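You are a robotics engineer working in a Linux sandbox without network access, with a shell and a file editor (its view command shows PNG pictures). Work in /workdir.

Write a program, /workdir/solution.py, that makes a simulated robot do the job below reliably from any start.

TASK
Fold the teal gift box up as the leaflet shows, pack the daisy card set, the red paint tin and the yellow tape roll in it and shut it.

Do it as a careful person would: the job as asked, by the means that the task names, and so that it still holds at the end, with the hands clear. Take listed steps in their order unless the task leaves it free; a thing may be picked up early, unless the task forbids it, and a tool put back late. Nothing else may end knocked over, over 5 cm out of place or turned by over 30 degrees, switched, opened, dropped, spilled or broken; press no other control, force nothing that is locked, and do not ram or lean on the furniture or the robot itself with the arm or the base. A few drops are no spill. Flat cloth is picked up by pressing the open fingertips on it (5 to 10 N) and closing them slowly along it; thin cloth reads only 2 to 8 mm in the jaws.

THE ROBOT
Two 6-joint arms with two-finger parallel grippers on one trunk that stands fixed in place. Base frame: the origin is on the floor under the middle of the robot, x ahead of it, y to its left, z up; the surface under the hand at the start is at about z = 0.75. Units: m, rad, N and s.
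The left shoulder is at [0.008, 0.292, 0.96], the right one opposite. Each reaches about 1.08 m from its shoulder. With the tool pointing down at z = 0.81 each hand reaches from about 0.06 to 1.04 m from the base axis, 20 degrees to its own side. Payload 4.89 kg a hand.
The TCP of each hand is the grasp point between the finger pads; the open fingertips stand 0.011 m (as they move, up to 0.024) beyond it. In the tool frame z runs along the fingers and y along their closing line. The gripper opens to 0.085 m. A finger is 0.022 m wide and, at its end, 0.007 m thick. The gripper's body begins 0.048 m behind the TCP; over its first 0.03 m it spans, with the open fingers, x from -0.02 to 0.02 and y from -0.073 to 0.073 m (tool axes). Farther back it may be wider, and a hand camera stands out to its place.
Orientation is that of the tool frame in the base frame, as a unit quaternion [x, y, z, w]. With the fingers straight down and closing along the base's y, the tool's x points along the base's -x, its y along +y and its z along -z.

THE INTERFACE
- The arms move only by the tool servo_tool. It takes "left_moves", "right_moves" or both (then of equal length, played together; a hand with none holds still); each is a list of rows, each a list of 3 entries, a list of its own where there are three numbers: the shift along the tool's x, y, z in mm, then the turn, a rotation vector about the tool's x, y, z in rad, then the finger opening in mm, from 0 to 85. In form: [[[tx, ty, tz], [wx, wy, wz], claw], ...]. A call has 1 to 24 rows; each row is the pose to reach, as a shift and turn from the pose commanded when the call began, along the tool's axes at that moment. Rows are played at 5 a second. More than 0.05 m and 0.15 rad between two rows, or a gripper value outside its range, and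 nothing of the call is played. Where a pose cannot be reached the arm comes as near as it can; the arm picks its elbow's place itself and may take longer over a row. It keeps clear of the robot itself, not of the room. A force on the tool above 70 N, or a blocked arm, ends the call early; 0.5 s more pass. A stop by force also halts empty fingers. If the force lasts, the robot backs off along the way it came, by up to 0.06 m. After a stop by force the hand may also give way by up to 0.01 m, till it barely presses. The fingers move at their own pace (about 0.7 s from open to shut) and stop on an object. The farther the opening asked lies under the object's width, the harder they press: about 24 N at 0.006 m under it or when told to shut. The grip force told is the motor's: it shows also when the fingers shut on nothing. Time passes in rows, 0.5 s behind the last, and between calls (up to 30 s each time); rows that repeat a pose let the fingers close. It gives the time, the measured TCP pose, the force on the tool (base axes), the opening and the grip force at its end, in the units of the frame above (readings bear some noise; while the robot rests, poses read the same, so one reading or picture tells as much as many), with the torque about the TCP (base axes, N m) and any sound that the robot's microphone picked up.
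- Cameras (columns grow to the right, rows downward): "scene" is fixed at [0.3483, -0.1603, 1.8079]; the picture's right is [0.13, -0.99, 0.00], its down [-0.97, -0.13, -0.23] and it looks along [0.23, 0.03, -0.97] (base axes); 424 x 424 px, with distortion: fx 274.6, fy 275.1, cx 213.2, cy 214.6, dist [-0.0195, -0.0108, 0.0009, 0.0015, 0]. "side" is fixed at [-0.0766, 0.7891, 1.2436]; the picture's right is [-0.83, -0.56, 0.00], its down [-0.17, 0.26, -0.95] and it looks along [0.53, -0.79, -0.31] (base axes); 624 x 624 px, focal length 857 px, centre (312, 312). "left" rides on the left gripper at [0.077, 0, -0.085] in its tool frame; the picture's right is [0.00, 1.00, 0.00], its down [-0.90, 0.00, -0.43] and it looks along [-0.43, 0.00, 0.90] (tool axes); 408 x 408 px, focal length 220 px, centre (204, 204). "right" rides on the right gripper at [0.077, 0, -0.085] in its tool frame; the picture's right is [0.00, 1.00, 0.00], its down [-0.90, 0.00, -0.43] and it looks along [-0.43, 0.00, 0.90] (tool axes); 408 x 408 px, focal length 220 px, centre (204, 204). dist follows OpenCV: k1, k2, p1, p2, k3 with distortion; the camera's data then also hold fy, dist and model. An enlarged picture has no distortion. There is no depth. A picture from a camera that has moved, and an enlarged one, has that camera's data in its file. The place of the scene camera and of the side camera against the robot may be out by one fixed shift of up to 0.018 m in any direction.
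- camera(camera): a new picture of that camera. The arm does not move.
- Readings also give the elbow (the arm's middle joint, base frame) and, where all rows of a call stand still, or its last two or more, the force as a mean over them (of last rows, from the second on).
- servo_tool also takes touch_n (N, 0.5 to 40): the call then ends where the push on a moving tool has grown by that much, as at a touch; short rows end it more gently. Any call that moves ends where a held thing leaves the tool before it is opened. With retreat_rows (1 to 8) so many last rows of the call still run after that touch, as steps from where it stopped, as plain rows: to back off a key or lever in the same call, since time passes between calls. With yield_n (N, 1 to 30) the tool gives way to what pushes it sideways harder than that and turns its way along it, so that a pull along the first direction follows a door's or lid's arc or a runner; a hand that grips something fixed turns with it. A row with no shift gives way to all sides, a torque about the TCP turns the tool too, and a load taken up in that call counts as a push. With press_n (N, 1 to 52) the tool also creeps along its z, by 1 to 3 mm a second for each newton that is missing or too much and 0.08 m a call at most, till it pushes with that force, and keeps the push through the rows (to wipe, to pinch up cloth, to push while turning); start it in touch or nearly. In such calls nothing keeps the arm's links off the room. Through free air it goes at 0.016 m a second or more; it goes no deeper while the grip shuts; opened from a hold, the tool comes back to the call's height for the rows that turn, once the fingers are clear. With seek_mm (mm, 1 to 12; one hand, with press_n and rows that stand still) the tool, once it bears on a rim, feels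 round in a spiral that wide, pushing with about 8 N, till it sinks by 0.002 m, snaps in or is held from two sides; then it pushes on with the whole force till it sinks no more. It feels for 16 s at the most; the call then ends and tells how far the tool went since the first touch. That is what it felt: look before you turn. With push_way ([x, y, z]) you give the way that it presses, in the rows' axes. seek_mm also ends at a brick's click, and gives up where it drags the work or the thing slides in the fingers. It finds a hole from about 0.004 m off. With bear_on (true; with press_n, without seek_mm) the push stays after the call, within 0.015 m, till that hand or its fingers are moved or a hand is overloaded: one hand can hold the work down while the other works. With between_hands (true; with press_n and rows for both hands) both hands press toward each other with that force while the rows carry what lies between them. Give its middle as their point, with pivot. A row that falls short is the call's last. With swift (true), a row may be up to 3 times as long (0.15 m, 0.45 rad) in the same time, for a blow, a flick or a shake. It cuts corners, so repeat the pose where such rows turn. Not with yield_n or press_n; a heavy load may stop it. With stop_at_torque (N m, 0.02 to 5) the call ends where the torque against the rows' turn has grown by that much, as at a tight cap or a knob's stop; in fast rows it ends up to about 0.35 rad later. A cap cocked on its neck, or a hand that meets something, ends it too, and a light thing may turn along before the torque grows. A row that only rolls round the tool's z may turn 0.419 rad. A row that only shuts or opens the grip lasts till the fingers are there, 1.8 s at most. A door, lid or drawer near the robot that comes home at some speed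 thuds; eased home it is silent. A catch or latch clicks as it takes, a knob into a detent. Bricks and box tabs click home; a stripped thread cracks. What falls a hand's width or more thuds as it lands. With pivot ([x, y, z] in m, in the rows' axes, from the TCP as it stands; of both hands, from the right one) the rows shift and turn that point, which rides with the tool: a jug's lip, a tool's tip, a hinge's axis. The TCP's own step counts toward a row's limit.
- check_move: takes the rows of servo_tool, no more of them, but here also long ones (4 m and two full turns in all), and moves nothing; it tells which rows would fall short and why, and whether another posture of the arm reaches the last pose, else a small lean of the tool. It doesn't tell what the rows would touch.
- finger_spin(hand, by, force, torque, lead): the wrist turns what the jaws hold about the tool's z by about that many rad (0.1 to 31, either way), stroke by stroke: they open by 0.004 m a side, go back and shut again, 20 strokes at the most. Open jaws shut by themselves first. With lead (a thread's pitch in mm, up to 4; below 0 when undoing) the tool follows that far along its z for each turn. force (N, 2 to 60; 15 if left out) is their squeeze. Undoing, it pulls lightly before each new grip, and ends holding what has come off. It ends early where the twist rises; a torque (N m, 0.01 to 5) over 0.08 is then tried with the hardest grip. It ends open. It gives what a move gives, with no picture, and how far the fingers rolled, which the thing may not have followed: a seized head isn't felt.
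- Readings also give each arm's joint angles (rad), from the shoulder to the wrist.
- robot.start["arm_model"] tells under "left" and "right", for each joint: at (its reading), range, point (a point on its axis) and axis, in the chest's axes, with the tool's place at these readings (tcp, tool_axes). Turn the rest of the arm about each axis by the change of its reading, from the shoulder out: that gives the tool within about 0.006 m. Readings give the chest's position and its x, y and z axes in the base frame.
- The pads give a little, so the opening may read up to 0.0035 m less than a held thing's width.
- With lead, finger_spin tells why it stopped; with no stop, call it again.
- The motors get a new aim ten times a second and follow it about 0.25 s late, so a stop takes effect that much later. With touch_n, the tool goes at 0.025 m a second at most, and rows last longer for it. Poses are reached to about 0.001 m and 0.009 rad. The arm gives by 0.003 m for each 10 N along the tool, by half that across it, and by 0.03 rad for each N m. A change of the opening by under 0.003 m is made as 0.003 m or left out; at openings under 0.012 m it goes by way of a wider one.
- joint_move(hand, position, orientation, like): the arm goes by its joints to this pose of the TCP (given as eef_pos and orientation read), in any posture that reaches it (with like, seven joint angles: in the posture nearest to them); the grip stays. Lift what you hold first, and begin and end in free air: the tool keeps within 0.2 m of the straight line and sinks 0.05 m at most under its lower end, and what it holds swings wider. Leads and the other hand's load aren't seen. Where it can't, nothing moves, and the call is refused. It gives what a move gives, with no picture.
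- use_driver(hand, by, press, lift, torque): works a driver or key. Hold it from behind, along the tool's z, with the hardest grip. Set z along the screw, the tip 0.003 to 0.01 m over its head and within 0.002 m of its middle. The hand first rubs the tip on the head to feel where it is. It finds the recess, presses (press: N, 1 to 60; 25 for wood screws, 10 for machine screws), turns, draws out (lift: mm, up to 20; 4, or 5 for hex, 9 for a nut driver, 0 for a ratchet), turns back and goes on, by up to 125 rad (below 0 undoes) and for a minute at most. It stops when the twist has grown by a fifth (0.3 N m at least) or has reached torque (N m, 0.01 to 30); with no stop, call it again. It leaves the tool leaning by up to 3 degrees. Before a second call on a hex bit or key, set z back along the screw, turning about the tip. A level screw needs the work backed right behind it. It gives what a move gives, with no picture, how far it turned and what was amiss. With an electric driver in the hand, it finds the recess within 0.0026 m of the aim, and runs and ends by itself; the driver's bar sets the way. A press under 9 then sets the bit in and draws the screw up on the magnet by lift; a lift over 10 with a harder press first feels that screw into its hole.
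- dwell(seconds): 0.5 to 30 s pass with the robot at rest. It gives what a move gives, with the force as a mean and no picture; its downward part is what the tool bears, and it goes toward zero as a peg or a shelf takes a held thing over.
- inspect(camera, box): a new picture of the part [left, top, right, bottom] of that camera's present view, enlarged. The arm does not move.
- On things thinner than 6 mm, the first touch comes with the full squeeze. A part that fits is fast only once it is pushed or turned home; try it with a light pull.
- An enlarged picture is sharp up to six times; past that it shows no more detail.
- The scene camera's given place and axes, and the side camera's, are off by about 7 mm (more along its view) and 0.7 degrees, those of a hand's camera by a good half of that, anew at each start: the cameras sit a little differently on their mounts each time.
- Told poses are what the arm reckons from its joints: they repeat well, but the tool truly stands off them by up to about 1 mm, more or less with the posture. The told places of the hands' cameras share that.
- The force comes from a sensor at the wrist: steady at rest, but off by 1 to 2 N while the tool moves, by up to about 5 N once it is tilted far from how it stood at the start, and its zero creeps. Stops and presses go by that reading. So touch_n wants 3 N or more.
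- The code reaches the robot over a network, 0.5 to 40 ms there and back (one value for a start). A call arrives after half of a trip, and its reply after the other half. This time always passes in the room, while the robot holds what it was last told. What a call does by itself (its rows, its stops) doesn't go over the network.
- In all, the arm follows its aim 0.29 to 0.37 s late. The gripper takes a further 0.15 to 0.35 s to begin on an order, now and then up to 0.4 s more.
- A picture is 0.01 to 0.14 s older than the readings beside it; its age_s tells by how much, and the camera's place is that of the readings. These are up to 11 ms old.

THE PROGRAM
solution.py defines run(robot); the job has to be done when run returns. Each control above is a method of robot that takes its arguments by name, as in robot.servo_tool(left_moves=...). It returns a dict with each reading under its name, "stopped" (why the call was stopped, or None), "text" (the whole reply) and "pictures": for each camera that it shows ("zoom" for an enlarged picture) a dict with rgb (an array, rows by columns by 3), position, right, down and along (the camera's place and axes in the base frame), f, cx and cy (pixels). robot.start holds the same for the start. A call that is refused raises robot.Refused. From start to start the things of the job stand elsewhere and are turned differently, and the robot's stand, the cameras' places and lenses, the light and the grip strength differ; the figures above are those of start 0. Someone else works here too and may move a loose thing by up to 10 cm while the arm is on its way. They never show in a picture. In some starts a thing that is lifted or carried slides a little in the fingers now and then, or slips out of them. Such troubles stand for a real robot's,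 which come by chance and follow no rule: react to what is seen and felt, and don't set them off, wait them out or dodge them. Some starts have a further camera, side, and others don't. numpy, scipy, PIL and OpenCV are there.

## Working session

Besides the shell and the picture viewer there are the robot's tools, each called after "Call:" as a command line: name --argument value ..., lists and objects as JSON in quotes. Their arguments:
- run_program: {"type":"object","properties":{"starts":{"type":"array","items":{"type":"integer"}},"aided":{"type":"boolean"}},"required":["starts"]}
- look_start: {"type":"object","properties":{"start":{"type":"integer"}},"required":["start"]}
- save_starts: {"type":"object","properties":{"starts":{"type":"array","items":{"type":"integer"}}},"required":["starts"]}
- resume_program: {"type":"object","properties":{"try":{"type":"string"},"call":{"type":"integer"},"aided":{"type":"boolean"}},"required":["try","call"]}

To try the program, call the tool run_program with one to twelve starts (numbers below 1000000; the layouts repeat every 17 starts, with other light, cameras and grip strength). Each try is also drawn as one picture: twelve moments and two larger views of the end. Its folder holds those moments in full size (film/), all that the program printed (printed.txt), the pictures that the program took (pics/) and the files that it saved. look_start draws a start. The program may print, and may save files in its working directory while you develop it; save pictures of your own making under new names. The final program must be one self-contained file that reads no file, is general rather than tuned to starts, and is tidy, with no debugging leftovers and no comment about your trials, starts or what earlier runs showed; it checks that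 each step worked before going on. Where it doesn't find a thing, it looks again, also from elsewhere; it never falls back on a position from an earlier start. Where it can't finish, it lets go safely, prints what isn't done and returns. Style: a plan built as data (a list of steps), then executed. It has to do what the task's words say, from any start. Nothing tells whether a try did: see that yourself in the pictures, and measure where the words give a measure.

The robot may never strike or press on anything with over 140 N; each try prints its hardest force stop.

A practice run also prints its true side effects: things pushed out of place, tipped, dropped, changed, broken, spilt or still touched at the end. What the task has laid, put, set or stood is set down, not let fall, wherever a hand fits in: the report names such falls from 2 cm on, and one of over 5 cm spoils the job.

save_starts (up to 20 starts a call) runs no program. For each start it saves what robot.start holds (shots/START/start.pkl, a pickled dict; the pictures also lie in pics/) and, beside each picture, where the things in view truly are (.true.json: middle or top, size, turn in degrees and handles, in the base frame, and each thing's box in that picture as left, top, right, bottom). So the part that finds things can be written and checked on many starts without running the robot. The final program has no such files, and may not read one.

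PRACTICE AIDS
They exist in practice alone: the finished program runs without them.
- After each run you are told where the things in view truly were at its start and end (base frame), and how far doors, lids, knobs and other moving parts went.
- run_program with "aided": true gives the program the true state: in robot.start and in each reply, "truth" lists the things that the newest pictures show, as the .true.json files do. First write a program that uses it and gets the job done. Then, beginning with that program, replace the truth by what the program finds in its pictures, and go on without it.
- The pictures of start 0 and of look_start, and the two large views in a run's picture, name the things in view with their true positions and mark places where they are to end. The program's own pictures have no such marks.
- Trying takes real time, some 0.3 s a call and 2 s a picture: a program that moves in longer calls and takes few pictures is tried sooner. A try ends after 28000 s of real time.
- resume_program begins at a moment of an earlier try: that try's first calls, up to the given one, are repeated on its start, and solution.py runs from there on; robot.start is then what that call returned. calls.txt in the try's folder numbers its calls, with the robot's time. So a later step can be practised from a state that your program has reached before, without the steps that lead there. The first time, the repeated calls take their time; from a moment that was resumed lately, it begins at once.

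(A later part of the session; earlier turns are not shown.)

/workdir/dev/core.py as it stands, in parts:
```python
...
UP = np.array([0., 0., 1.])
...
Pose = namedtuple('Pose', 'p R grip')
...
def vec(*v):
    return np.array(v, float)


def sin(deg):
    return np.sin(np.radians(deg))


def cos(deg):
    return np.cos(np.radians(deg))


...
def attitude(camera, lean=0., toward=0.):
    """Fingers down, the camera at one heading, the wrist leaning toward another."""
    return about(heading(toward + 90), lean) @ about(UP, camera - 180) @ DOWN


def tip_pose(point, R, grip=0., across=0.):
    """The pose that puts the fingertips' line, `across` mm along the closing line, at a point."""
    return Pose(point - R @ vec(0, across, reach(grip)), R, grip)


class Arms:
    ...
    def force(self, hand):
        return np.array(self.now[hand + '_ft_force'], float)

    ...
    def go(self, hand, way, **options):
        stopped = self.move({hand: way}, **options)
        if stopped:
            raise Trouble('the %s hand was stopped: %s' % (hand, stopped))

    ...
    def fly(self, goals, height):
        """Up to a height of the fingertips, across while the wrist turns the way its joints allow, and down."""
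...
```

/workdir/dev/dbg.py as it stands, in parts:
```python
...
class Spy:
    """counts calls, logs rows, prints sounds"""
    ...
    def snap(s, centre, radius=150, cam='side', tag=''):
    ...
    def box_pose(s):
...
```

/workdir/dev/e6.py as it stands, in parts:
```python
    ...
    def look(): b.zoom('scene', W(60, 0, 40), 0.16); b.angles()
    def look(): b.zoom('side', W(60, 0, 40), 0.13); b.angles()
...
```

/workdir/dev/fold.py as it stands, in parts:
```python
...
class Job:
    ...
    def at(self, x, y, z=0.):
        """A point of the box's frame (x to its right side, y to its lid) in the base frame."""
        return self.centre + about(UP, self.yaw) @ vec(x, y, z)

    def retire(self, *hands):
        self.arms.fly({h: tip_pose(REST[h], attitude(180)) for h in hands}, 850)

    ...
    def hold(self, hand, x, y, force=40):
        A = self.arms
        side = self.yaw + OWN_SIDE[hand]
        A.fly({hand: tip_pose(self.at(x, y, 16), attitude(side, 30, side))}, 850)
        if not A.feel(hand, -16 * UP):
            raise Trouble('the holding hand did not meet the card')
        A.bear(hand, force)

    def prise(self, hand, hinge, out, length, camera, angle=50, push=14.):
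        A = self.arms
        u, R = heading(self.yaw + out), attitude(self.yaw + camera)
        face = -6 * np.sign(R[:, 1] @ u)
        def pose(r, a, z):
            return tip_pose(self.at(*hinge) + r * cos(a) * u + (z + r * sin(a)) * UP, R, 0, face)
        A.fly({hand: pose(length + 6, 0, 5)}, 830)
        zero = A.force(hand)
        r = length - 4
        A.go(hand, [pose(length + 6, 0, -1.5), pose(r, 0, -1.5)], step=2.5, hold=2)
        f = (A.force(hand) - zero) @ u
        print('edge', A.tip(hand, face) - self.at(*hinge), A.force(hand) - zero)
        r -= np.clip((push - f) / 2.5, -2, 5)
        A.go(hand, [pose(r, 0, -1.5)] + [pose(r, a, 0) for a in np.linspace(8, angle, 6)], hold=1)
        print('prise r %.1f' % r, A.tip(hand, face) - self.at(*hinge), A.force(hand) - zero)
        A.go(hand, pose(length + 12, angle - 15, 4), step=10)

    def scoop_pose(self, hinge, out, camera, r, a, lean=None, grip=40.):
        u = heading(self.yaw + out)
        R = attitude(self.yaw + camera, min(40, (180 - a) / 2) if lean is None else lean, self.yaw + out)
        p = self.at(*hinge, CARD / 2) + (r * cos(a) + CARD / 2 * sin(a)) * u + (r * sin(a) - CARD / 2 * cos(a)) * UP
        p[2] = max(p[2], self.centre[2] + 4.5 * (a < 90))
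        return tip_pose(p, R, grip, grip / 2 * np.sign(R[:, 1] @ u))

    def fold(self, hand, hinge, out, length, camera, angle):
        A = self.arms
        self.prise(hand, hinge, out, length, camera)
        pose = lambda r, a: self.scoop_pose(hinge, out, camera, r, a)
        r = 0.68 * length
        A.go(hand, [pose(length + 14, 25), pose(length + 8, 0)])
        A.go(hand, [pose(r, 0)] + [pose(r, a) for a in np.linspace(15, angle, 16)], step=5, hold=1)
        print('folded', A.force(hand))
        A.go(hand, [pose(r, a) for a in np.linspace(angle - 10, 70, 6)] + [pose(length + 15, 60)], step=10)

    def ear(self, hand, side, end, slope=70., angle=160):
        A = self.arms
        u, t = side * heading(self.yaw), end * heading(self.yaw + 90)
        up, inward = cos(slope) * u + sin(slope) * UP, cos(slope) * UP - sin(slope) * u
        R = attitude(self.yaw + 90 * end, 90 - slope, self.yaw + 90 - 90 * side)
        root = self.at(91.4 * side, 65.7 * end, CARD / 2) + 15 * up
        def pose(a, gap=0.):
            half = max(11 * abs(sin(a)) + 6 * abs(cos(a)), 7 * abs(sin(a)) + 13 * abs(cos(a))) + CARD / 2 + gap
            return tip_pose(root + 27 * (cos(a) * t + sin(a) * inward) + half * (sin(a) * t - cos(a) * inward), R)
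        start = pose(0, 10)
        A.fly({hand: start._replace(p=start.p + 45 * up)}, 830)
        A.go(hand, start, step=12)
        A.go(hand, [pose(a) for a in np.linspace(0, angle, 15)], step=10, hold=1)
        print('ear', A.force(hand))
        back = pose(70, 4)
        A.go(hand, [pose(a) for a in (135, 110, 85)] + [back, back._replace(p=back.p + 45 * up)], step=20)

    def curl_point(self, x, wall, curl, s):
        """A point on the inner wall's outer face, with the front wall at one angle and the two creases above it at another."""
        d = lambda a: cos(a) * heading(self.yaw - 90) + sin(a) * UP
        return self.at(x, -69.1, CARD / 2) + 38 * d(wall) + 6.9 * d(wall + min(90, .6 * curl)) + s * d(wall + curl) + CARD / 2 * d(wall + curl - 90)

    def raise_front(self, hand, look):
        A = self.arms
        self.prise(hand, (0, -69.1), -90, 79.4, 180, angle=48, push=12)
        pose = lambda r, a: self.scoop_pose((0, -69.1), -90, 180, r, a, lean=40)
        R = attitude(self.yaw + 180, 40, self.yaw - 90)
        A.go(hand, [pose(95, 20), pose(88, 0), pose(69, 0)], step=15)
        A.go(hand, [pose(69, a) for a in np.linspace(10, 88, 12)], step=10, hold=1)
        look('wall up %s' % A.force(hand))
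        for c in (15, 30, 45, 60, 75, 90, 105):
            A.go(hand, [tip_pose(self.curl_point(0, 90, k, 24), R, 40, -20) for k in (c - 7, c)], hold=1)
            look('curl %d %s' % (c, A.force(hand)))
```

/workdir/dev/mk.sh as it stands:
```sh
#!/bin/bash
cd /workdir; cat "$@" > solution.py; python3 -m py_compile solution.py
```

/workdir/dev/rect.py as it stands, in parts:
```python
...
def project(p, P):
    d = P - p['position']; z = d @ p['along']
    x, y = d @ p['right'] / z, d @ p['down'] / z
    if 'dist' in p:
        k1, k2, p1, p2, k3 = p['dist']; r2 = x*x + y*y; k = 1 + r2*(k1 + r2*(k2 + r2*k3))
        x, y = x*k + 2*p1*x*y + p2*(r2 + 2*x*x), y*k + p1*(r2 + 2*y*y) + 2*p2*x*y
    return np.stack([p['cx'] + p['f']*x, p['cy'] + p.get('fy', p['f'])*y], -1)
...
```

Call:
resume_program --try "018_start9" --call 97 --aided true

```text
start 9: the program ran to its end; ended at 224 s after 25 calls; force stops 0; side effects: gift box is still touched; gift box inner is still touched; picture: runs/020_start9/film.png
truly, at the start (base frame, m): teal gift box middle [0.614, -0.215, 0.751], turned -87.0 degrees; daisy card set middle [0.406, -0.076, 0.759], turned -8.0 degrees; teal gift box inside top [0.616, -0.215, 0.753], turned -87.0 degrees; red paint tin middle [0.681, 0.016, 0.76], turned 17.0 degrees; yellow tape roll middle [0.62, -0.418, 0.759], turned 82.0 degrees; teal gift box right front ear middle [0.531, -0.331, 0.751], turned to 0.0 degrees (shut 90.0, open 0.0); teal gift box right side middle [0.621, -0.326, 0.751], turned to 0.0 degrees (shut 90.0, open 0.0); teal gift box right back ear middle [0.708, -0.32, 0.751], turned to 0.0 degrees (shut 90.0, open 0.0); teal gift box front wall middle [0.526, -0.221, 0.751], turned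 to -0.0 degrees (shut 90.0, open 0.0); teal gift box wall top middle [0.504, -0.222, 0.751], turned to -0.0 degrees (shut 90.0, open 0.0); teal gift box inner wall middle [0.482, -0.223, 0.751], turned to 0.0 degrees (shut 90.0, open 0.0); teal gift box left side middle [0.607, -0.105, 0.751], turned to 0.0 degrees (shut 90.0, open 0.0); teal gift box left front ear middle [0.518, -0.111, 0.751], turned to 0.0 degrees (shut 90.0, open 0.0); leaflet middle [0.84, -0.6, 0.883], turned -101.0 degrees; teal gift box left back ear middle [0.695, -0.1, 0.751], turned to 0.0 degrees (shut 90.0, open 0.0); teal gift box back wall middle [0.702, -0.21, 0.751], turned to -0.0 degrees (shut 90.0, open 0.0)
truly, at the end (base frame, m): teal gift box middle [0.562, 0.051, 0.751], turned -2.0 degrees; daisy card set middle [0.398, 0.52, 0.759], turned 0.0 degrees; teal gift box inside top [0.562, 0.053, 0.753], turned -2.0 degrees; yellow tape roll middle [0.62, -0.418, 0.759], turned 82.0 degrees; teal gift box inner wall middle [0.561, 0.015, 0.805], turned to 8.1 degrees (shut 90.0, open 0.0); teal gift box wall top middle [0.56, 0.0, 0.789], turned to 11.5 degrees (shut 90.0, open 0.0); teal gift box back wall middle [0.564, 0.139, 0.751], turned to 0.0 degrees (shut 90.0, open 0.0); teal gift box front wall middle [0.56, -0.01, 0.769], turned to 115.1 degrees (shut 90.0, open 0.0); teal gift box right back ear middle [0.648, 0.118, 0.779], turned to 79.7 degrees (shut 90.0, open 0.0); teal gift box left back ear middle [0.479, 0.124, 0.779], turned to 77.9 degrees (shut 90.0, open 0.0); teal gift box left front ear middle [0.467, 0.009, 0.773], turned to 153.6 degrees (shut 90.0, open 0.0); teal gift box right front ear middle [0.654, 0.004, 0.773], turned to 154.1 degrees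 (shut 90.0, open 0.0); teal gift box right side middle [0.664, 0.048, 0.767], turned to 54.9 degrees (shut 90.0, open 0.0); teal gift box left side middle [0.459, 0.054, 0.767], turned to 54.7 degrees (shut 90.0, open 0.0); teal gift box lid middle [0.567, 0.222, 0.751], turned to -0.0 degrees (shut 90.0, open 0.0); teal gift box right lid wing middle [0.668, 0.222, 0.752], turned to 0.0 degrees (shut 90.0, open 0.0)
truly, parts that move: teal gift box right front ear turns from 90 (shut) to 0 (open) degrees: 0 at the start, 0 to 154.1 on the way, 154.1 at the end; teal gift box right side turns from 90 (shut) to 0 (open) degrees: 0 at the start, 0 to 62.3 on the way, 54.9 at the end; teal gift box right back ear turns from 90 (shut) to 0 (open) degrees: 0 at the start, 0 to 79.7 on the way, 79.7 at the end; teal gift box front wall turns from 90 (shut) to 0 (open) degrees: -0 at the start, -0 to 115.1 on the way, 115.1 at the end; teal gift box wall top turns from 90 (shut) to 0 (open) degrees: -0 at the start, -1.1 to 12.9 on the way, 11.5 at the end; teal gift box inner wall turns from 90 (shut) to 0 (open) degrees: 0 at the start, -1.1 to 8.6 on the way, 8.1 at the end; teal gift box left side turns from 90 (shut) to 0 (open) degrees: 0 at the start, 0 to 60.9 on the way, 54.7 at the end; teal gift box left front ear turns from 90 (shut) to 0 (open) degrees: 0 at the start, 0 to 153.6 on the way, 153.6 at the end
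[561.8  50.2 750. ] -1.5996423020071637
edge [ -1.5 -79.7  -0.2] [ -1.7 -11.    5. ]
prise r 75.0 [ -1.3 -50.2  54.7] [ 0.3 -0.1 -1.4]
[9] wall up [ 1.  -4.1 -0.2]: FW=80 IW=6 LBE=78 LFE=84 LS=61 RBE=80 RFE=84 RS=62 WT=8 box[0.562, 0.051, 0.751] -2.0 t0
[11] curl 15 [-1.1 -3.6  0.9]: FW=88 IW=6 LBE=78 LFE=89 LS=61 RBE=80 RFE=89 RS=62 WT=8 box[0.562, 0.051, 0.751] -2.0 t0
[13] curl 30 [ 0.6 -3.5  1.1]: FW=94 IW=6 LBE=78 LFE=98 LS=61 RBE=80 RFE=98 RS=62 WT=7 box[0.562, 0.051, 0.751] -2.0 t0
[15] curl 45 [-0.6 -4.7  2.4]: FW=100 IW=6 LBE=78 LFE=110 LS=61 RBE=80 RFE=113 RS=62 WT=9 box[0.562, 0.051, 0.751] -2.0 t0
[17] curl 60 [-0.1 -4.5  2.2]: FW=105 IW=8 LBE=78 LFE=127 LS=60 RBE=80 RFE=129 RS=61 WT=11 box[0.562, 0.051, 0.751] -2.0 t0
[19] curl 75 [-1.7 -3.8  2.7]: FW=111 IW=8 LBE=78 LFE=146 LS=59 RBE=80 RFE=148 RS=60 WT=11 box[0.562, 0.051, 0.751] -2.0 t0
[21] curl 90 [-1.2 -5.8  2.7]: FW=113 IW=9 LBE=78 LFE=151 LS=57 RBE=80 RFE=152 RS=57 WT=13 box[0.562, 0.051, 0.751] -2.0 t0
[23] curl 105 [-2.3 -4.6  2.4]: FW=115 IW=8 LBE=78 LFE=154 LS=55 RBE=80 RFE=154 RS=55 WT=12 box[0.562, 0.051, 0.751] -2.0 t0
```

```bash
cd /workdir
python3 - <<'E'
import json,glob
f=sorted(glob.glob('shots/9/pics/*scene*.true.json')+glob.glob('shots/9/*scene*.true.json'))[0]
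d=json.load(open(f))
for t in (d if isinstance(d,list) else d.get('things',d)):
    if 'box' in t['name']: print({k:v for k,v in t.items() if k in('name','size','centre','pivot','range','handles','handle')})
E
ls runs/020_start9/pics | grep png | tail -5; cat dev/rect.py | head -50
```

```text
{'name': 'teal gift box', 'centre': [0.614, -0.215, 0.751], 'size': [0.183, 0.138, 0.003]}
{'name': 'teal gift box inside', 'size': [0.156, 0.101]}
{'name': 'teal gift box right front ear', 'centre': [0.531, -0.331, 0.751], 'handles': [[0.514, -0.328, 0.751]], 'pivot': [0.555, -0.33, 0.751]}
{'name': 'teal gift box right side', 'centre': [0.621, -0.326, 0.751], 'pivot': [0.619, -0.307, 0.751]}
{'name': 'teal gift box right back ear', 'centre': [0.708, -0.32, 0.751], 'handles': [[0.723, -0.315, 0.751]], 'pivot': [0.686, -0.323, 0.751]}
{'name': 'teal gift box front wall', 'centre': [0.526, -0.221, 0.751], 'pivot': [0.545, -0.22, 0.751]}
{'name': 'teal gift box wall top', 'centre': [0.504, -0.222, 0.751], 'pivot': [0.507, -0.222, 0.751]}
{'name': 'teal gift box inner wall', 'centre': [0.482, -0.223, 0.751], 'handles': [[0.471, -0.224, 0.751]], 'pivot': [0.5, -0.222, 0.751]}
{'name': 'teal gift box left side', 'centre': [0.607, -0.105, 0.751], 'pivot': [0.609, -0.124, 0.751]}
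{'name': 'teal gift box left front ear', 'centre': [0.518, -0.111, 0.751], 'handles': [[0.501, -0.119, 0.751]], 'pivot': [0.542, -0.108, 0.751]}
{'name': 'teal gift box left back ear', 'centre': [0.695, -0.1, 0.751], 'handles': [[0.711, -0.107, 0.751]], 'pivot': [0.673, -0.1, 0.751]}
{'name': 'teal gift box back wall', 'centre': [0.702, -0.21, 0.751], 'pivot': [0.683, -0.211, 0.751]}
148_zoom.png
150_zoom.png
153_zoom.png
154_right.png
155_left.png
import numpy as np, cv2, pickle
def project(p, P):
    d = P - p['position']; z = d @ p['along']
    x, y = d @ p['right'] / z, d @ p['down'] / z
    if 'dist' in p:
        k1, k2, p1, p2, k3 = p['dist']; r2 = x*x + y*y; k = 1 + r2*(k1 + r2*(k2 + r2*k3))
        x, y = x*k + 2*p1*x*y + p2*(r2 + 2*x*x), y*k + p1*(r2 + 2*y*y) + 2*p2*x*y
    return np.stack([p['cx'] + p['f']*x, p['cy'] + p.get('fy', p['f'])*y], -1)
if __name__ == '__main__':
    ims=[]
    for s in range(17):
        p = pickle.load(open(f'shots/{s}/start.pkl','rb'))['pictures']['scene']
        xs = np.arange(1.15, 0.0, -0.004); ys = np.arange(0.8, -0.9, -0.004)
        X, Y = np.meshgrid(xs, ys, indexing='ij')
        uv = project(p, np.stack([X, Y, 0*X + 0.75], -1)).astype(np.float32)
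        im = cv2.remap(p['rgb'], uv[...,0]-0.5, uv[...,1]-0.5, cv2.INTER_LINEAR).copy()
        for x in (0.2, 1.0): im[int((1.15-x)/0.004), ::4] = (255,0,0)
        for y in (0, -0.2, 0.5): im[::4, int((0.8-y)/0.004)] = (255,255,0)
        ims.append(im)
    ims += [0*ims[0]]*3
    cv2.imwrite('/tmp/m.png', np.vstack([np.hstack(ims[i:i+4]) for i in range(0,20,4)])[...,::-1])
```

```bash
cd /workdir; cat > dev/e15.py <<'E'

def run(robot):
    spy = Spy(robot); J = Job(spy); A = J.arms
    spy.camera(camera='scene'); J.centre, J.yaw = spy.box_pose(); print(J.centre, J.yaw)
    R = attitude(180, 25.5, 0)
    shots = []
    for y in (-70, 150):
        cam = J.at(0, y, 330)
        A.fly({'left': Pose(cam - R @ vec(77, 0, -85), R, 85)}, 900); A.go('left', A.aim['left'], hold=3)
        p = spy.camera(camera='left')['pictures']['left']; shots.append(p); print(p['along'])
        for u in (204 - 68, 204):
            for v in (204 - 102, 204 - 34, 204 + 34):
                shots.append(spy.inspect(camera='left', box=[u, v, u + 68, v + 68])['pictures']['zoom'])
    pickle.dump((J.centre, J.yaw, shots), open('geo.pkl', 'wb'))
E
dev/mk.sh dev/core.py dev/dbg.py dev/fold.py dev/e15.py
```

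```text
(no output)
```

Call:
resume_program --try "015_start9" --call 40 --aided true

```text
start 9: the program crashed; ended at 83 s after 2 calls; force stops 0; side effects: none; picture: runs/021_start9/film.png
truly, at the start (base frame, m): teal gift box middle [0.614, -0.215, 0.751], turned -87.0 degrees; daisy card set middle [0.406, -0.076, 0.759], turned -8.0 degrees; teal gift box inside top [0.616, -0.215, 0.753], turned -87.0 degrees; red paint tin middle [0.681, 0.016, 0.76], turned 17.0 degrees; yellow tape roll middle [0.62, -0.418, 0.759], turned 82.0 degrees; teal gift box right front ear middle [0.531, -0.331, 0.751], turned to 0.0 degrees (shut 90.0, open 0.0); teal gift box right side middle [0.621, -0.326, 0.751], turned to 0.0 degrees (shut 90.0, open 0.0); teal gift box right back ear middle [0.708, -0.32, 0.751], turned to 0.0 degrees (shut 90.0, open 0.0); teal gift box front wall middle [0.526, -0.221, 0.751], turned to -0.0 degrees (shut 90.0, open 0.0); teal gift box wall top middle [0.504, -0.222, 0.751], turned to -0.0 degrees (shut 90.0, open 0.0); teal gift box inner wall middle [0.482, -0.223, 0.751], turned to 0.0 degrees (shut 90.0, open 0.0); teal gift box left side middle [0.607, -0.105, 0.751], turned to 0.0 degrees (shut 90.0, open 0.0); teal gift box left front ear middle [0.518, -0.111, 0.751], turned to 0.0 degrees (shut 90.0, open 0.0); leaflet middle [0.84, -0.6, 0.883], turned -101.0 degrees; teal gift box left back ear middle [0.695, -0.1, 0.751], turned to 0.0 degrees (shut 90.0, open 0.0); teal gift box back wall middle [0.702, -0.21, 0.751], turned to -0.0 degrees (shut 90.0, open 0.0)
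truly, at the end (base frame, m): teal gift box middle [0.561, 0.051, 0.752], turned -1.0 degrees; daisy card set middle [0.398, 0.52, 0.759], turned 0.0 degrees; teal gift box inside top [0.561, 0.052, 0.753], turned -1.0 degrees; red paint tin middle [0.701, 0.52, 0.76], turned 0.0 degrees; yellow tape roll middle [0.62, -0.418, 0.759], turned 82.0 degrees; teal gift box inner wall middle [0.558, -0.082, 0.751], turned to 0.0 degrees (shut 90.0, open 0.0); teal gift box wall top middle [0.559, -0.06, 0.752], turned to -0.0 degrees (shut 90.0, open 0.0); teal gift box front wall middle [0.559, -0.038, 0.752], turned to 0.0 degrees (shut 90.0, open 0.0); teal gift box right front ear middle [0.67, -0.041, 0.752], turned to 0.0 degrees (shut 90.0, open 0.0); teal gift box left front ear middle [0.449, -0.037, 0.752], turned to 0.0 degrees (shut 90.0, open 0.0); teal gift box right side middle [0.672, 0.048, 0.752], turned to 0.0 degrees (shut 90.0, open 0.0); teal gift box left side middle [0.45, 0.053, 0.752], turned to 0.0 degrees (shut 90.0, open 0.0); teal gift box back wall middle [0.563, 0.139, 0.752], turned to -0.0 degrees (shut 90.0, open 0.0); teal gift box right back ear middle [0.673, 0.136, 0.752], turned to 0.1 degrees (shut 90.0, open 0.0); teal gift box left back ear middle [0.452, 0.14, 0.752], turned to 0.0 degrees (shut 90.0, open 0.0); teal gift box lid middle [0.564, 0.222, 0.751], turned to 0.0 degrees (shut 90.0, open 0.0)
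truly, parts that move: teal gift box right front ear turns from 90 (shut) to 0 (open) degrees: 0 at the start, 0 to 0 on the way, 0 at the end; teal gift box right side turns from 90 (shut) to 0 (open) degrees: 0 at the start, 0 to 0 on the way, 0 at the end; teal gift box right back ear turns from 90 (shut) to 0 (open) degrees: 0 at the start, 0 to 0.1 on the way, 0.1 at the end; teal gift box front wall turns from 90 (shut) to 0 (open) degrees: -0 at the start, -0 to -0 on the way, 0 at the end; teal gift box wall top turns from 90 (shut) to 0 (open) degrees: -0 at the start, -0 to -0 on the way, -0 at the end; teal gift box inner wall turns from 90 (shut) to 0 (open) degrees: 0 at the start, 0 to 0 on the way, 0 at the end; teal gift box left side turns from 90 (shut) to 0 (open) degrees: 0 at the start, 0 to 0 on the way, 0 at the end; teal gift box left front ear turns from 90 (shut) to 0 (open) degrees: 0 at the start, 0 to 0 on the way, 0 at the end
[560.8  50.6 750. ] -0.8972981645712159
   [2] TEXT left hand out of reach, approached as far as the arm can: row 13 (row 13: the arm would meet the other arm; short by 0.014 m and 0.017 rad) / stops so far: 1 / stopped in row 13 (left hand): the arm w
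Traceback (most recent call last):
  File "solution.py", line 355, in run
    A.fly({'left': Pose(cam - R @ vec(77, 0, -85), R, 85)}, 900); A.go('left', A.aim['left'], hold=3)
    ~~~~~^^^^^^^^^^^^^^^^^^^^^^^^^^^^^^^^^^^^^^^^^^^^^^^^^^^^^^^
  File "solution.py", line 168, in fly
    raise Trouble('a hand was stopped on its way: %s' % stopped)
<run_path>.Trouble: a hand was stopped on its way: stopped in row 13 (left hand): the arm was blocked (arm near the other arm); the commanded pose is now the measured one
```

```bash
cd /workdir; sed -i "s/    R = attitude(180, 25.5, 0)/    R = attitude(180, 25.5, 0); A.fly({'right': tip_pose(vec(450, -420, 950), attitude(180))}, 900)/" dev/e15.py; dev/mk.sh dev/core.py dev/dbg.py dev/fold.py dev/e15.py
```

```text
(no output)
```

Call:
resume_program --try "015_start9" --call 40 --aided true

```text
start 9: the program ran to its end; ended at 93 s after 20 calls; force stops 0; side effects: none; picture: runs/022_start9/film.png
truly, at the start (base frame, m): teal gift box middle [0.614, -0.215, 0.751], turned -87.0 degrees; daisy card set middle [0.406, -0.076, 0.759], turned -8.0 degrees; teal gift box inside top [0.616, -0.215, 0.753], turned -87.0 degrees; red paint tin middle [0.681, 0.016, 0.76], turned 17.0 degrees; yellow tape roll middle [0.62, -0.418, 0.759], turned 82.0 degrees; teal gift box right front ear middle [0.531, -0.331, 0.751], turned to 0.0 degrees (shut 90.0, open 0.0); teal gift box right side middle [0.621, -0.326, 0.751], turned to 0.0 degrees (shut 90.0, open 0.0); teal gift box right back ear middle [0.708, -0.32, 0.751], turned to 0.0 degrees (shut 90.0, open 0.0); teal gift box front wall middle [0.526, -0.221, 0.751], turned to -0.0 degrees (shut 90.0, open 0.0); teal gift box wall top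 middle [0.504, -0.222, 0.751], turned to -0.0 degrees (shut 90.0, open 0.0); teal gift box inner wall middle [0.482, -0.223, 0.751], turned to 0.0 degrees (shut 90.0, open 0.0); teal gift box left side middle [0.607, -0.105, 0.751], turned to 0.0 degrees (shut 90.0, open 0.0); teal gift box left front ear middle [0.518, -0.111, 0.751], turned to 0.0 degrees (shut 90.0, open 0.0); leaflet middle [0.84, -0.6, 0.883], turned -101.0 degrees; teal gift box left back ear middle [0.695, -0.1, 0.751], turned to 0.0 degrees (shut 90.0, open 0.0); teal gift box back wall middle [0.702, -0.21, 0.751], turned to -0.0 degrees (shut 90.0, open 0.0)
truly, at the end (base frame, m): teal gift box middle [0.561, 0.051, 0.752], turned -1.0 degrees; daisy card set middle [0.398, 0.52, 0.759], turned 0.0 degrees; teal gift box inside top [0.561, 0.052, 0.753], turned -1.0 degrees; red paint tin middle [0.701, 0.52, 0.76], turned 0.0 degrees; yellow tape roll middle [0.62, -0.418, 0.759], turned 82.0 degrees; teal gift box lid middle [0.564, 0.222, 0.751], turned to 0.0 degrees (shut 90.0, open 0.0); teal gift box back wall middle [0.563, 0.139, 0.752], turned to -0.0 degrees (shut 90.0, open 0.0); teal gift box right lid wing middle [0.665, 0.222, 0.752], turned to 0.0 degrees (shut 90.0, open 0.0); teal gift box right back ear middle [0.673, 0.136, 0.752], turned to 0.1 degrees (shut 90.0, open 0.0); teal gift box lid flap middle [0.566, 0.3, 0.752], turned to 0.0 degrees (shut 90.0, open 0.0); teal gift box left lid wing middle [0.463, 0.226, 0.752], turned to 0.0 degrees (shut 90.0, open 0.0); teal gift box left back ear middle [0.452, 0.14, 0.752], turned to 0.0 degrees (shut 90.0, open 0.0); teal gift box right side middle [0.672, 0.048, 0.752], turned to 0.0 degrees (shut 90.0, open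 0.0); teal gift box left side middle [0.45, 0.053, 0.752], turned to 0.0 degrees (shut 90.0, open 0.0); teal gift box front wall middle [0.559, -0.038, 0.752], turned to 0.0 degrees (shut 90.0, open 0.0); teal gift box right front ear middle [0.67, -0.041, 0.752], turned to 0.0 degrees (shut 90.0, open 0.0)
truly, parts that move: teal gift box right front ear turns from 90 (shut) to 0 (open) degrees: 0 at the start, 0 to 0 on the way, 0 at the end; teal gift box right side turns from 90 (shut) to 0 (open) degrees: 0 at the start, 0 to 0 on the way, 0 at the end; teal gift box right back ear turns from 90 (shut) to 0 (open) degrees: 0 at the start, 0 to 0.1 on the way, 0.1 at the end; teal gift box front wall turns from 90 (shut) to 0 (open) degrees: -0 at the start, -0 to -0 on the way, 0 at the end; teal gift box wall top turns from 90 (shut) to 0 (open) degrees: -0 at the start, -0 to -0 on the way, -0 at the end; teal gift box inner wall turns from 90 (shut) to 0 (open) degrees: 0 at the start, 0 to 0 on the way, 0 at the end; teal gift box left side turns from 90 (shut) to 0 (open) degrees: 0 at the start, 0 to 0 on the way, 0 at the end; teal gift box left front ear turns from 90 (shut) to 0 (open) degrees: 0 at the start, 0 to 0 on the way, 0 at the end
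[560.8  50.6 750. ] -0.8972981645712159
[-0.  0. -1.]
[-0.  0. -1.]
```

```bash
cd /workdir; cat > /tmp/g.py <<'E'
import pickle,numpy as np,cv2,sys
sys.path.insert(0,'dev')
from rect import project
c,yaw,shots=pickle.load(open('runs/022_start9/geo.pkl','rb'))
def rect(pics,x0,x1,y0,y1,k):
    xs=np.arange(x0,x1,1/k); ys=np.arange(y1,y0,-1/k); X,Y=np.meshgrid(xs,ys)
    a=np.radians(yaw); P=np.stack([c[0]+X*np.cos(a)-Y*np.sin(a),c[1]+X*np.sin(a)+Y*np.cos(a),0*X+753],-1)/1000
    out=None
    for p in pics:
        uv=project(p,P).astype(np.float32); N=p['rgb'].shape[0]
        im=cv2.remap(p['rgb'],uv[...,0]-.5,uv[...,1]-.5,cv2.INTER_LINEAR); ok=((uv>1)&(uv<N-1)).all(-1)
        if out is None: out=im
        else: out[ok]=im[ok]
    out=np.ascontiguousarray(out)
    for x in range(int(x0//10*10),int(x1),10):
        u=int((x-x0)*k); out[::5,max(u,0)]=(255,255,0)
        if x%20==0: cv2.putText(out,str(x),(u+2,12),0,.4,(255,0,0),1)
    for y in range(int(y0//10*10)+10,int(y1),10):
        v=int((y1-y)*k); out[v,::5]=(255,255,0)
        if y%20==0: cv2.putText(out,str(y),(2,v-2),0,.4,(255,0,0),1)
    return out
a=rect(shots[:7],-145,145,-165,-40,4)
b=rect(shots[7:],-145,145,50,275,4)
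cv2.imwrite('/tmp/m.png',np.vstack([b,a])[...,::-1])
E
python3 /tmp/g.py
```

```text
(no output)
```

View /tmp/m.png

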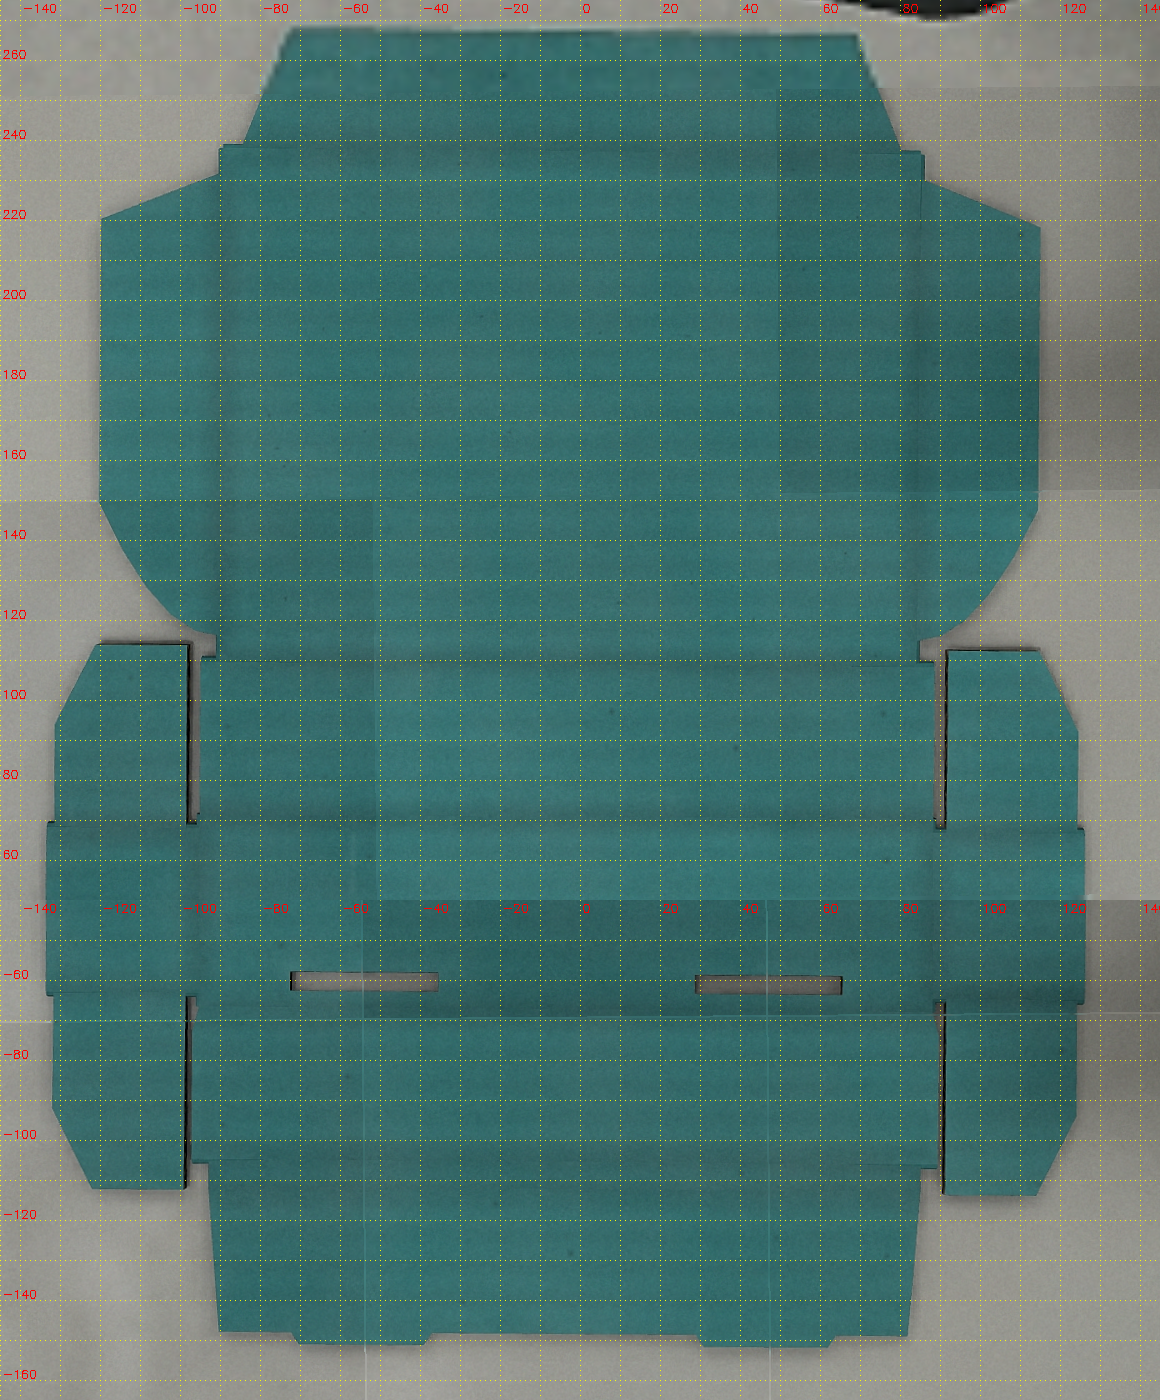

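```bash
cd /workdir
cat > dev/e16.py <<'E'

def run(robot):
    spy = Spy(robot); J = Job(spy); A = J.arms; A.bearing.add('right')
    spy.camera(camera='side'); J.centre, J.yaw = spy.box_pose(); print(J.centre, J.yaw)
    pose = lambda r, a, lean=None: J.scoop_pose((91.4, 20), 0, 90, r, a, lean=lean, grip=0)
    A.fly({'left': pose(40, 45, 20)}, 830)
    A.go('left', [pose(30, a, 20) for a in (50, 70, 90, 110, 130)], step=8)
    for a in (145, 160, 175, 190, 205):
        p = pose(30, min(a, 160), 10); p = p._replace(p=p.p - UP * max(0, a - 160) * .52)
        A.go('left', p, step=4, hold=2)
        spy.snap(J.at(70, -30, 10), 60, tag='%d %s' % (a, A.force('left')))
    A.go('left', [pose(32, a, 20) for a in (130, 110, 90, 70)] + [pose(50, 60, 20)], step=8)
    spy.snap(J.at(70, -30, 10), 60, tag='off')
E
dev/mk.sh dev/core.py dev/dbg.py dev/fold.py dev/e16.py
```

```text
(no output)
```

Call:
resume_program --try "016_start9" --call 68 --aided true

```text
start 9: the program ran to its end; ended at 157 s after 15 calls; force stops 0; side effects: gift box is still touched; picture: runs/023_start9/film.png
truly, at the start (base frame, m): teal gift box middle [0.614, -0.215, 0.751], turned -87.0 degrees; daisy card set middle [0.406, -0.076, 0.759], turned -8.0 degrees; teal gift box inside top [0.616, -0.215, 0.753], turned -87.0 degrees; red paint tin middle [0.681, 0.016, 0.76], turned 17.0 degrees; yellow tape roll middle [0.62, -0.418, 0.759], turned 82.0 degrees; teal gift box right front ear middle [0.531, -0.331, 0.751], turned to 0.0 degrees (shut 90.0, open 0.0); teal gift box right side middle [0.621, -0.326, 0.751], turned to 0.0 degrees (shut 90.0, open 0.0); teal gift box right back ear middle [0.708, -0.32, 0.751], turned to 0.0 degrees (shut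 90.0, open 0.0); teal gift box front wall middle [0.526, -0.221, 0.751], turned to -0.0 degrees (shut 90.0, open 0.0); teal gift box wall top middle [0.504, -0.222, 0.751], turned to -0.0 degrees (shut 90.0, open 0.0); teal gift box inner wall middle [0.482, -0.223, 0.751], turned to 0.0 degrees (shut 90.0, open 0.0); teal gift box left side middle [0.607, -0.105, 0.751], turned to 0.0 degrees (shut 90.0, open 0.0); teal gift box left front ear middle [0.518, -0.111, 0.751], turned to 0.0 degrees (shut 90.0, open 0.0); leaflet middle [0.84, -0.6, 0.883], turned -101.0 degrees; teal gift box left back ear middle [0.695, -0.1, 0.751], turned to 0.0 degrees (shut 90.0, open 0.0); teal gift box back wall middle [0.702, -0.21, 0.751], turned to -0.0 degrees (shut 90.0, open 0.0)
truly, at the end (base frame, m): teal gift box middle [0.564, 0.051, 0.751], turned -2.0 degrees; teal gift box inside top [0.564, 0.052, 0.753], turned -2.0 degrees; yellow tape roll middle [0.62, -0.418, 0.759], turned 82.0 degrees; teal gift box right side middle [0.654, 0.048, 0.771], turned to 93.1 degrees (shut 90.0, open 0.0); teal gift box front wall middle [0.562, -0.038, 0.752], turned to 0.0 degrees (shut 90.0, open 0.0); teal gift box right back ear middle [0.671, 0.13, 0.771], turned to -41.8 degrees (shut 90.0, open 0.0); teal gift box wall top middle [0.561, -0.06, 0.752], turned to -0.0 degrees (shut 90.0, open 0.0); teal gift box inner wall middle [0.56, -0.082, 0.752], turned to 0.0 degrees (shut 90.0, open 0.0); teal gift box left side middle [0.465, 0.053, 0.769], turned to 68.4 degrees (shut 90.0, open 0.0); teal gift box right front ear middle [0.668, -0.035, 0.771], turned to -41.8 degrees (shut 90.0, open 0.0); teal gift box left front ear middle [0.463, -0.036, 0.769], turned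 to 0.0 degrees (shut 90.0, open 0.0); teal gift box back wall middle [0.566, 0.139, 0.752], turned to 0.0 degrees (shut 90.0, open 0.0); teal gift box left back ear middle [0.468, 0.141, 0.769], turned to 0.0 degrees (shut 90.0, open 0.0); teal gift box right lid wing middle [0.67, 0.222, 0.752], turned to 0.0 degrees (shut 90.0, open 0.0); teal gift box lid middle [0.569, 0.222, 0.752], turned to -0.0 degrees (shut 90.0, open 0.0); teal gift box left lid wing middle [0.468, 0.227, 0.752], turned to 0.0 degrees (shut 90.0, open 0.0)
truly, parts that move: teal gift box right front ear turns from 90 (shut) to 0 (open) degrees: 0 at the start, -78.9 to 0 on the way, -41.8 at the end; teal gift box right side turns from 90 (shut) to 0 (open) degrees: 0 at the start, 0 to 161.8 on the way, 93.1 at the end; teal gift box right back ear turns from 90 (shut) to 0 (open) degrees: 0 at the start, -78.9 to 0 on the way, -41.8 at the end; teal gift box front wall turns from 90 (shut) to 0 (open) degrees: -0 at the start, -0 to -0 on the way, 0 at the end; teal gift box wall top turns from 90 (shut) to 0 (open) degrees: -0 at the start, -0 to -0 on the way, -0 at the end; teal gift box inner wall turns from 90 (shut) to 0 (open) degrees: 0 at the start, 0 to 0 on the way, 0 at the end; teal gift box left side turns from 90 (shut) to 0 (open) degrees: 0 at the start, 0 to 68.4 on the way, 68.4 at the end; teal gift box left front ear turns from 90 (shut) to 0 (open) degrees: 0 at the start, 0 to 0 on the way, 0 at the end
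[563.8  50.8 750. ] -1.5996423020071637
[5] 145 [ 8.2 -0.2  4. ]: LS=68 RBE=-10 RFE=-10 RS=140 box[0.564, 0.051, 0.751] -1.0 t0
[7] 160 [ 8.9  0.  12.2]: LS=68 RBE=-28 RFE=-28 RS=146 box[0.564, 0.051, 0.751] -1.0 t0
[9] 175 [-2.3  1.7 18. ]: LS=68 RBE=-72 RFE=-72 RS=159 box[0.564, 0.051, 0.751] -1.0 t0
[11] 190 [-5.2  4.1 34.1]: LS=68 RBE=-79 RFE=-79 RS=161 box[0.564, 0.051, 0.751] -1.0 t0
[13] 205 [-8.1  5.4 48.5]: LS=68 RBE=-79 RFE=-79 RS=162 box[0.564, 0.051, 0.751] -2.0 t0
[15] off: LS=68 RBE=-42 RFE=-42 RS=93 box[0.564, 0.051, 0.751] -2.0 t0
```

```bash
cd /workdir
python3 - <<'E'
s=open('dev/fold.py').read()
s=s.replace("face = -6 * np.sign","face = -4.5 * np.sign")
s=s.replace("        r = length - 4\n","        r = length - 3.5\n")
a=s.index("    def fold("); b=s.index("    def ear(")
s=s[:a]+'''    def fold(self, hand, hinge, out, length, camera, angle, press=0.):
        A = self.arms
        self.prise(hand, hinge, out, length, camera)
        pose = lambda r, a: self.scoop_pose(hinge, out, camera, r, a)
        r = 0.72 * length
        A.go(hand, [pose(length + 14, 25), pose(length + 8, 0)])
        end = pose(r, angle)
        A.go(hand, [pose(r, 0)] + [pose(r, a) for a in np.linspace(15, angle, 16)] + [end._replace(p=end.p - press * UP)], step=6, hold=2)
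        print('folded', A.force(hand))
        A.go(hand, [pose(r + 2, a) for a in np.linspace(angle - 10, 75, 6)] + [pose(length + 15, 60)], step=10)

'''+s[b:]
s=s.replace("def ear(self, hand, side, end, slope=70., angle=160):","def ear(self, hand, side, end, slope=88., angle=160, first=-50):")
s=s.replace("start = pose(0, 10)","start = pose(first, 6)")
s=s.replace("np.linspace(0, angle, 15)","np.linspace(first, angle, 18)")
s=s.replace("79.4","80.9")
a=s.index("        for c in (15, 30")
s=s[:a]+'''        for c in (30, 60, 90, 120):
            A.go(hand, [tip_pose(self.curl_point(0, 92, k, 26), R, 40, -20) for k in (c - 20, c - 10, c)], hold=1)
            look('curl %d %s' % (c, A.force(hand)))
        A.go(hand, [tip_pose(self.curl_point(0, w, k, 26), R, 40, -20) for w, k in ((90, 90), (75, 70), (55, 50), (35, 35))], step=12)
        look('released')
'''
open('dev/fold.py','w').write(s)
E
cat > dev/e17.py <<'E'

def run(robot):
    spy = Spy(robot); J = Job(spy); A = J.arms
    def loc():
        spy.camera(camera='scene'); J.centre, J.yaw = spy.box_pose(); print(f'[{spy.n}] box', J.centre, round(J.yaw, 1))
    loc()
    J.hold('right', 0, -20)
    J.fold('left', (-91.4, 20), 180, 38.4, 90, 162, 7)
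    J.fold('left', (91.4, 20), 0, 38.4, 90, 162, 7); spy.snap(J.at(0, 0, 30), tag='sides')
    J.ear('left', -1, 1); J.ear('left', 1, 1); spy.snap(J.at(0, 0, 30), tag='ear')
    J.retire('left', 'right'); loc()
    J.hold('left', 0, 35); print(A.force('left'))
    J.ear('right', -1, -1); J.ear('right', 1, -1)
    J.retire('right'); loc(); spy.snap(J.at(0, 0, 30), cam='scene', tag='ear')
    J.raise_front('right', lambda tag: spy.snap(J.at(-30, -60, 30), 110, tag=tag))
E
dev/mk.sh dev/core.py dev/dbg.py dev/fold.py dev/e17.py
```

```text
(no output)
```

Call:
resume_program --try "015_start9" --call 40 --aided true

```text
start 9: the program ran to its end; ended at 220 s after 68 calls; force stops 0; side effects: gift box is still touched; picture: runs/024_start9/film.png
truly, at the start (base frame, m): teal gift box middle [0.614, -0.215, 0.751], turned -87.0 degrees; daisy card set middle [0.406, -0.076, 0.759], turned -8.0 degrees; teal gift box inside top [0.616, -0.215, 0.753], turned -87.0 degrees; red paint tin middle [0.681, 0.016, 0.76], turned 17.0 degrees; yellow tape roll middle [0.62, -0.418, 0.759], turned 82.0 degrees; teal gift box right front ear middle [0.531, -0.331, 0.751], turned to 0.0 degrees (shut 90.0, open 0.0); teal gift box right side middle [0.621, -0.326, 0.751], turned to 0.0 degrees (shut 90.0, open 0.0); teal gift box right back ear middle [0.708, -0.32, 0.751], turned to 0.0 degrees (shut 90.0, open 0.0); teal gift box front wall middle [0.526, -0.221, 0.751], turned to -0.0 degrees (shut 90.0, open 0.0); teal gift box wall top middle [0.504, -0.222, 0.751], turned to -0.0 degrees (shut 90.0, open 0.0); teal gift box inner wall middle [0.482, -0.223, 0.751], turned to 0.0 degrees (shut 90.0, open 0.0); teal gift box left side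 middle [0.607, -0.105, 0.751], turned to 0.0 degrees (shut 90.0, open 0.0); teal gift box left front ear middle [0.518, -0.111, 0.751], turned to 0.0 degrees (shut 90.0, open 0.0); leaflet middle [0.84, -0.6, 0.883], turned -101.0 degrees; teal gift box left back ear middle [0.695, -0.1, 0.751], turned to 0.0 degrees (shut 90.0, open 0.0); teal gift box back wall middle [0.702, -0.21, 0.751], turned to -0.0 degrees (shut 90.0, open 0.0)
truly, at the end (base frame, m): teal gift box middle [0.557, 0.05, 0.751], turned -1.0 degrees; daisy card set middle [0.398, 0.52, 0.759], turned 0.0 degrees; teal gift box inside top [0.557, 0.052, 0.753], turned -1.0 degrees; red paint tin middle [0.701, 0.52, 0.76], turned 0.0 degrees; yellow tape roll middle [0.62, -0.418, 0.759], turned 82.0 degrees; teal gift box back wall middle [0.558, 0.139, 0.751], turned to 0.1 degrees (shut 90.0, open 0.0); teal gift box left back ear middle [0.481, 0.122, 0.776], turned to 75.8 degrees (shut 90.0, open 0.0); teal gift box right back ear middle [0.635, 0.12, 0.775], turned to 76.4 degrees (shut 90.0, open 0.0); teal gift box wall top middle [0.556, -0.06, 0.752], turned to -0.2 degrees (shut 90.0, open 0.0); teal gift box inner wall middle [0.555, -0.082, 0.752], turned to 0.1 degrees (shut 90.0, open 0.0); teal gift box front wall middle [0.556, -0.038, 0.752], turned to 0.1 degrees (shut 90.0, open 0.0); teal gift box left front ear middle [0.481, -0.019, 0.776], turned to 77.8 degrees (shut 90.0, open 0.0); teal gift box right front ear middle [0.631, -0.023, 0.776], turned to 74.8 degrees (shut 90.0, open 0.0); teal gift box left side middle [0.46, 0.052, 0.77], turned to 72.5 degrees (shut 90.0, open 0.0); teal gift box right side middle [0.654, 0.049, 0.77], turned to 73.6 degrees (shut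 90.0, open 0.0); teal gift box lid middle [0.56, 0.222, 0.752], turned to -0.0 degrees (shut 90.0, open 0.0)
truly, parts that move: teal gift box right front ear turns from 90 (shut) to 0 (open) degrees: 0 at the start, -27.1 to 146.3 on the way, 74.8 at the end; teal gift box right side turns from 90 (shut) to 0 (open) degrees: 0 at the start, 0 to 146.4 on the way, 73.6 at the end; teal gift box right back ear turns from 90 (shut) to 0 (open) degrees: 0 at the start, -27.1 to 149.6 on the way, 76.4 at the end; teal gift box front wall turns from 90 (shut) to 0 (open) degrees: -0 at the start, -0 to 0.8 on the way, 0.1 at the end; teal gift box wall top turns from 90 (shut) to 0 (open) degrees: -0 at the start, -0.4 to -0 on the way, -0.2 at the end; teal gift box inner wall turns from 90 (shut) to 0 (open) degrees: 0 at the start, -0.1 to 0.1 on the way, 0.1 at the end; teal gift box left side turns from 90 (shut) to 0 (open) degrees: 0 at the start, 0 to 151.3 on the way, 72.5 at the end; teal gift box left front ear turns from 90 (shut) to 0 (open) degrees: 0 at the start, -43.4 to 152.4 on the way, 77.8 at the end
[1] box [560.8  50.6 750. ] -0.9
edge [-39.    0.7   0. ] [-10.9   0.7   6.1]
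prise r 33.7 [-26.6   0.4  26.6] [-12.1   0.4   4.2]
folded [-10.1   3.4  20.3]
edge [38.1 -0.1  0.2] [9.9 0.8 2. ]
prise r 33.3 [24.4  0.4 28.4] [10.3  1.4  3.6]
folded [ 8.7  1.8 16.7]
[23] sides: LBE=-25 LFE=-25 LS=80 RBE=-11 RFE=-11 RS=79 box[0.56, 0.05, 0.751] -1.0 t0
ear [ 0.6  1.  -0.2]
ear [-0.5  1.3  0.5]
[32] ear: LBE=76 LFE=-25 LS=77 RBE=76 RFE=-11 RS=72 box[0.56, 0.05, 0.751] -1.0 t0
[36] box [557.3  50.  750. ] -1.2
[ 2.9 -2.2 39.7]
ear [-0.1 -1.3  1.2]
ear [-1.3 -0.5  0.4]
[50] box [557.2  49.8 750. ] -0.9
[51] ear: LBE=76 LFE=78 LS=72 RBE=76 RFE=75 RS=74 box[0.557, 0.05, 0.751] -1.0 t0
edge [ -1.9 -80.8  -0.3] [ -0.6 -13.2   3.7]
prise r 77.9 [ -1.3 -51.4  58.4] [ 0.7 -0.6  0.1]
[58] wall up [-0.4 -1.4 -0.5]: LBE=76 LFE=78 LS=72 RBE=76 RFE=75 RS=74 box[0.557, 0.05, 0.751] -1.0 t0
[60] curl 30 [ 0.  -1.8 -0.7]: LBE=76 LFE=78 LS=72 RBE=76 RFE=75 RS=74 box[0.557, 0.05, 0.751] -1.0 t0
[62] curl 60 [-1.  -2.1 -0.6]: LBE=76 LFE=78 LS=72 RBE=76 RFE=75 RS=74 box[0.557, 0.05, 0.751] -1.0 t0
[64] curl 90 [ 0.  -1.8 -0.7]: LBE=76 LFE=78 LS=72 RBE=76 RFE=75 RS=74 box[0.557, 0.05, 0.751] -1.0 t0
[66] curl 120 [-0.6 -1.3 -0.4]: LBE=76 LFE=78 LS=72 RBE=76 RFE=75 RS=74 box[0.557, 0.05, 0.751] -1.0 t0
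[68] released: LBE=76 LFE=78 LS=72 RBE=76 RFE=75 RS=74 box[0.557, 0.05, 0.751] -1.0 t0
```

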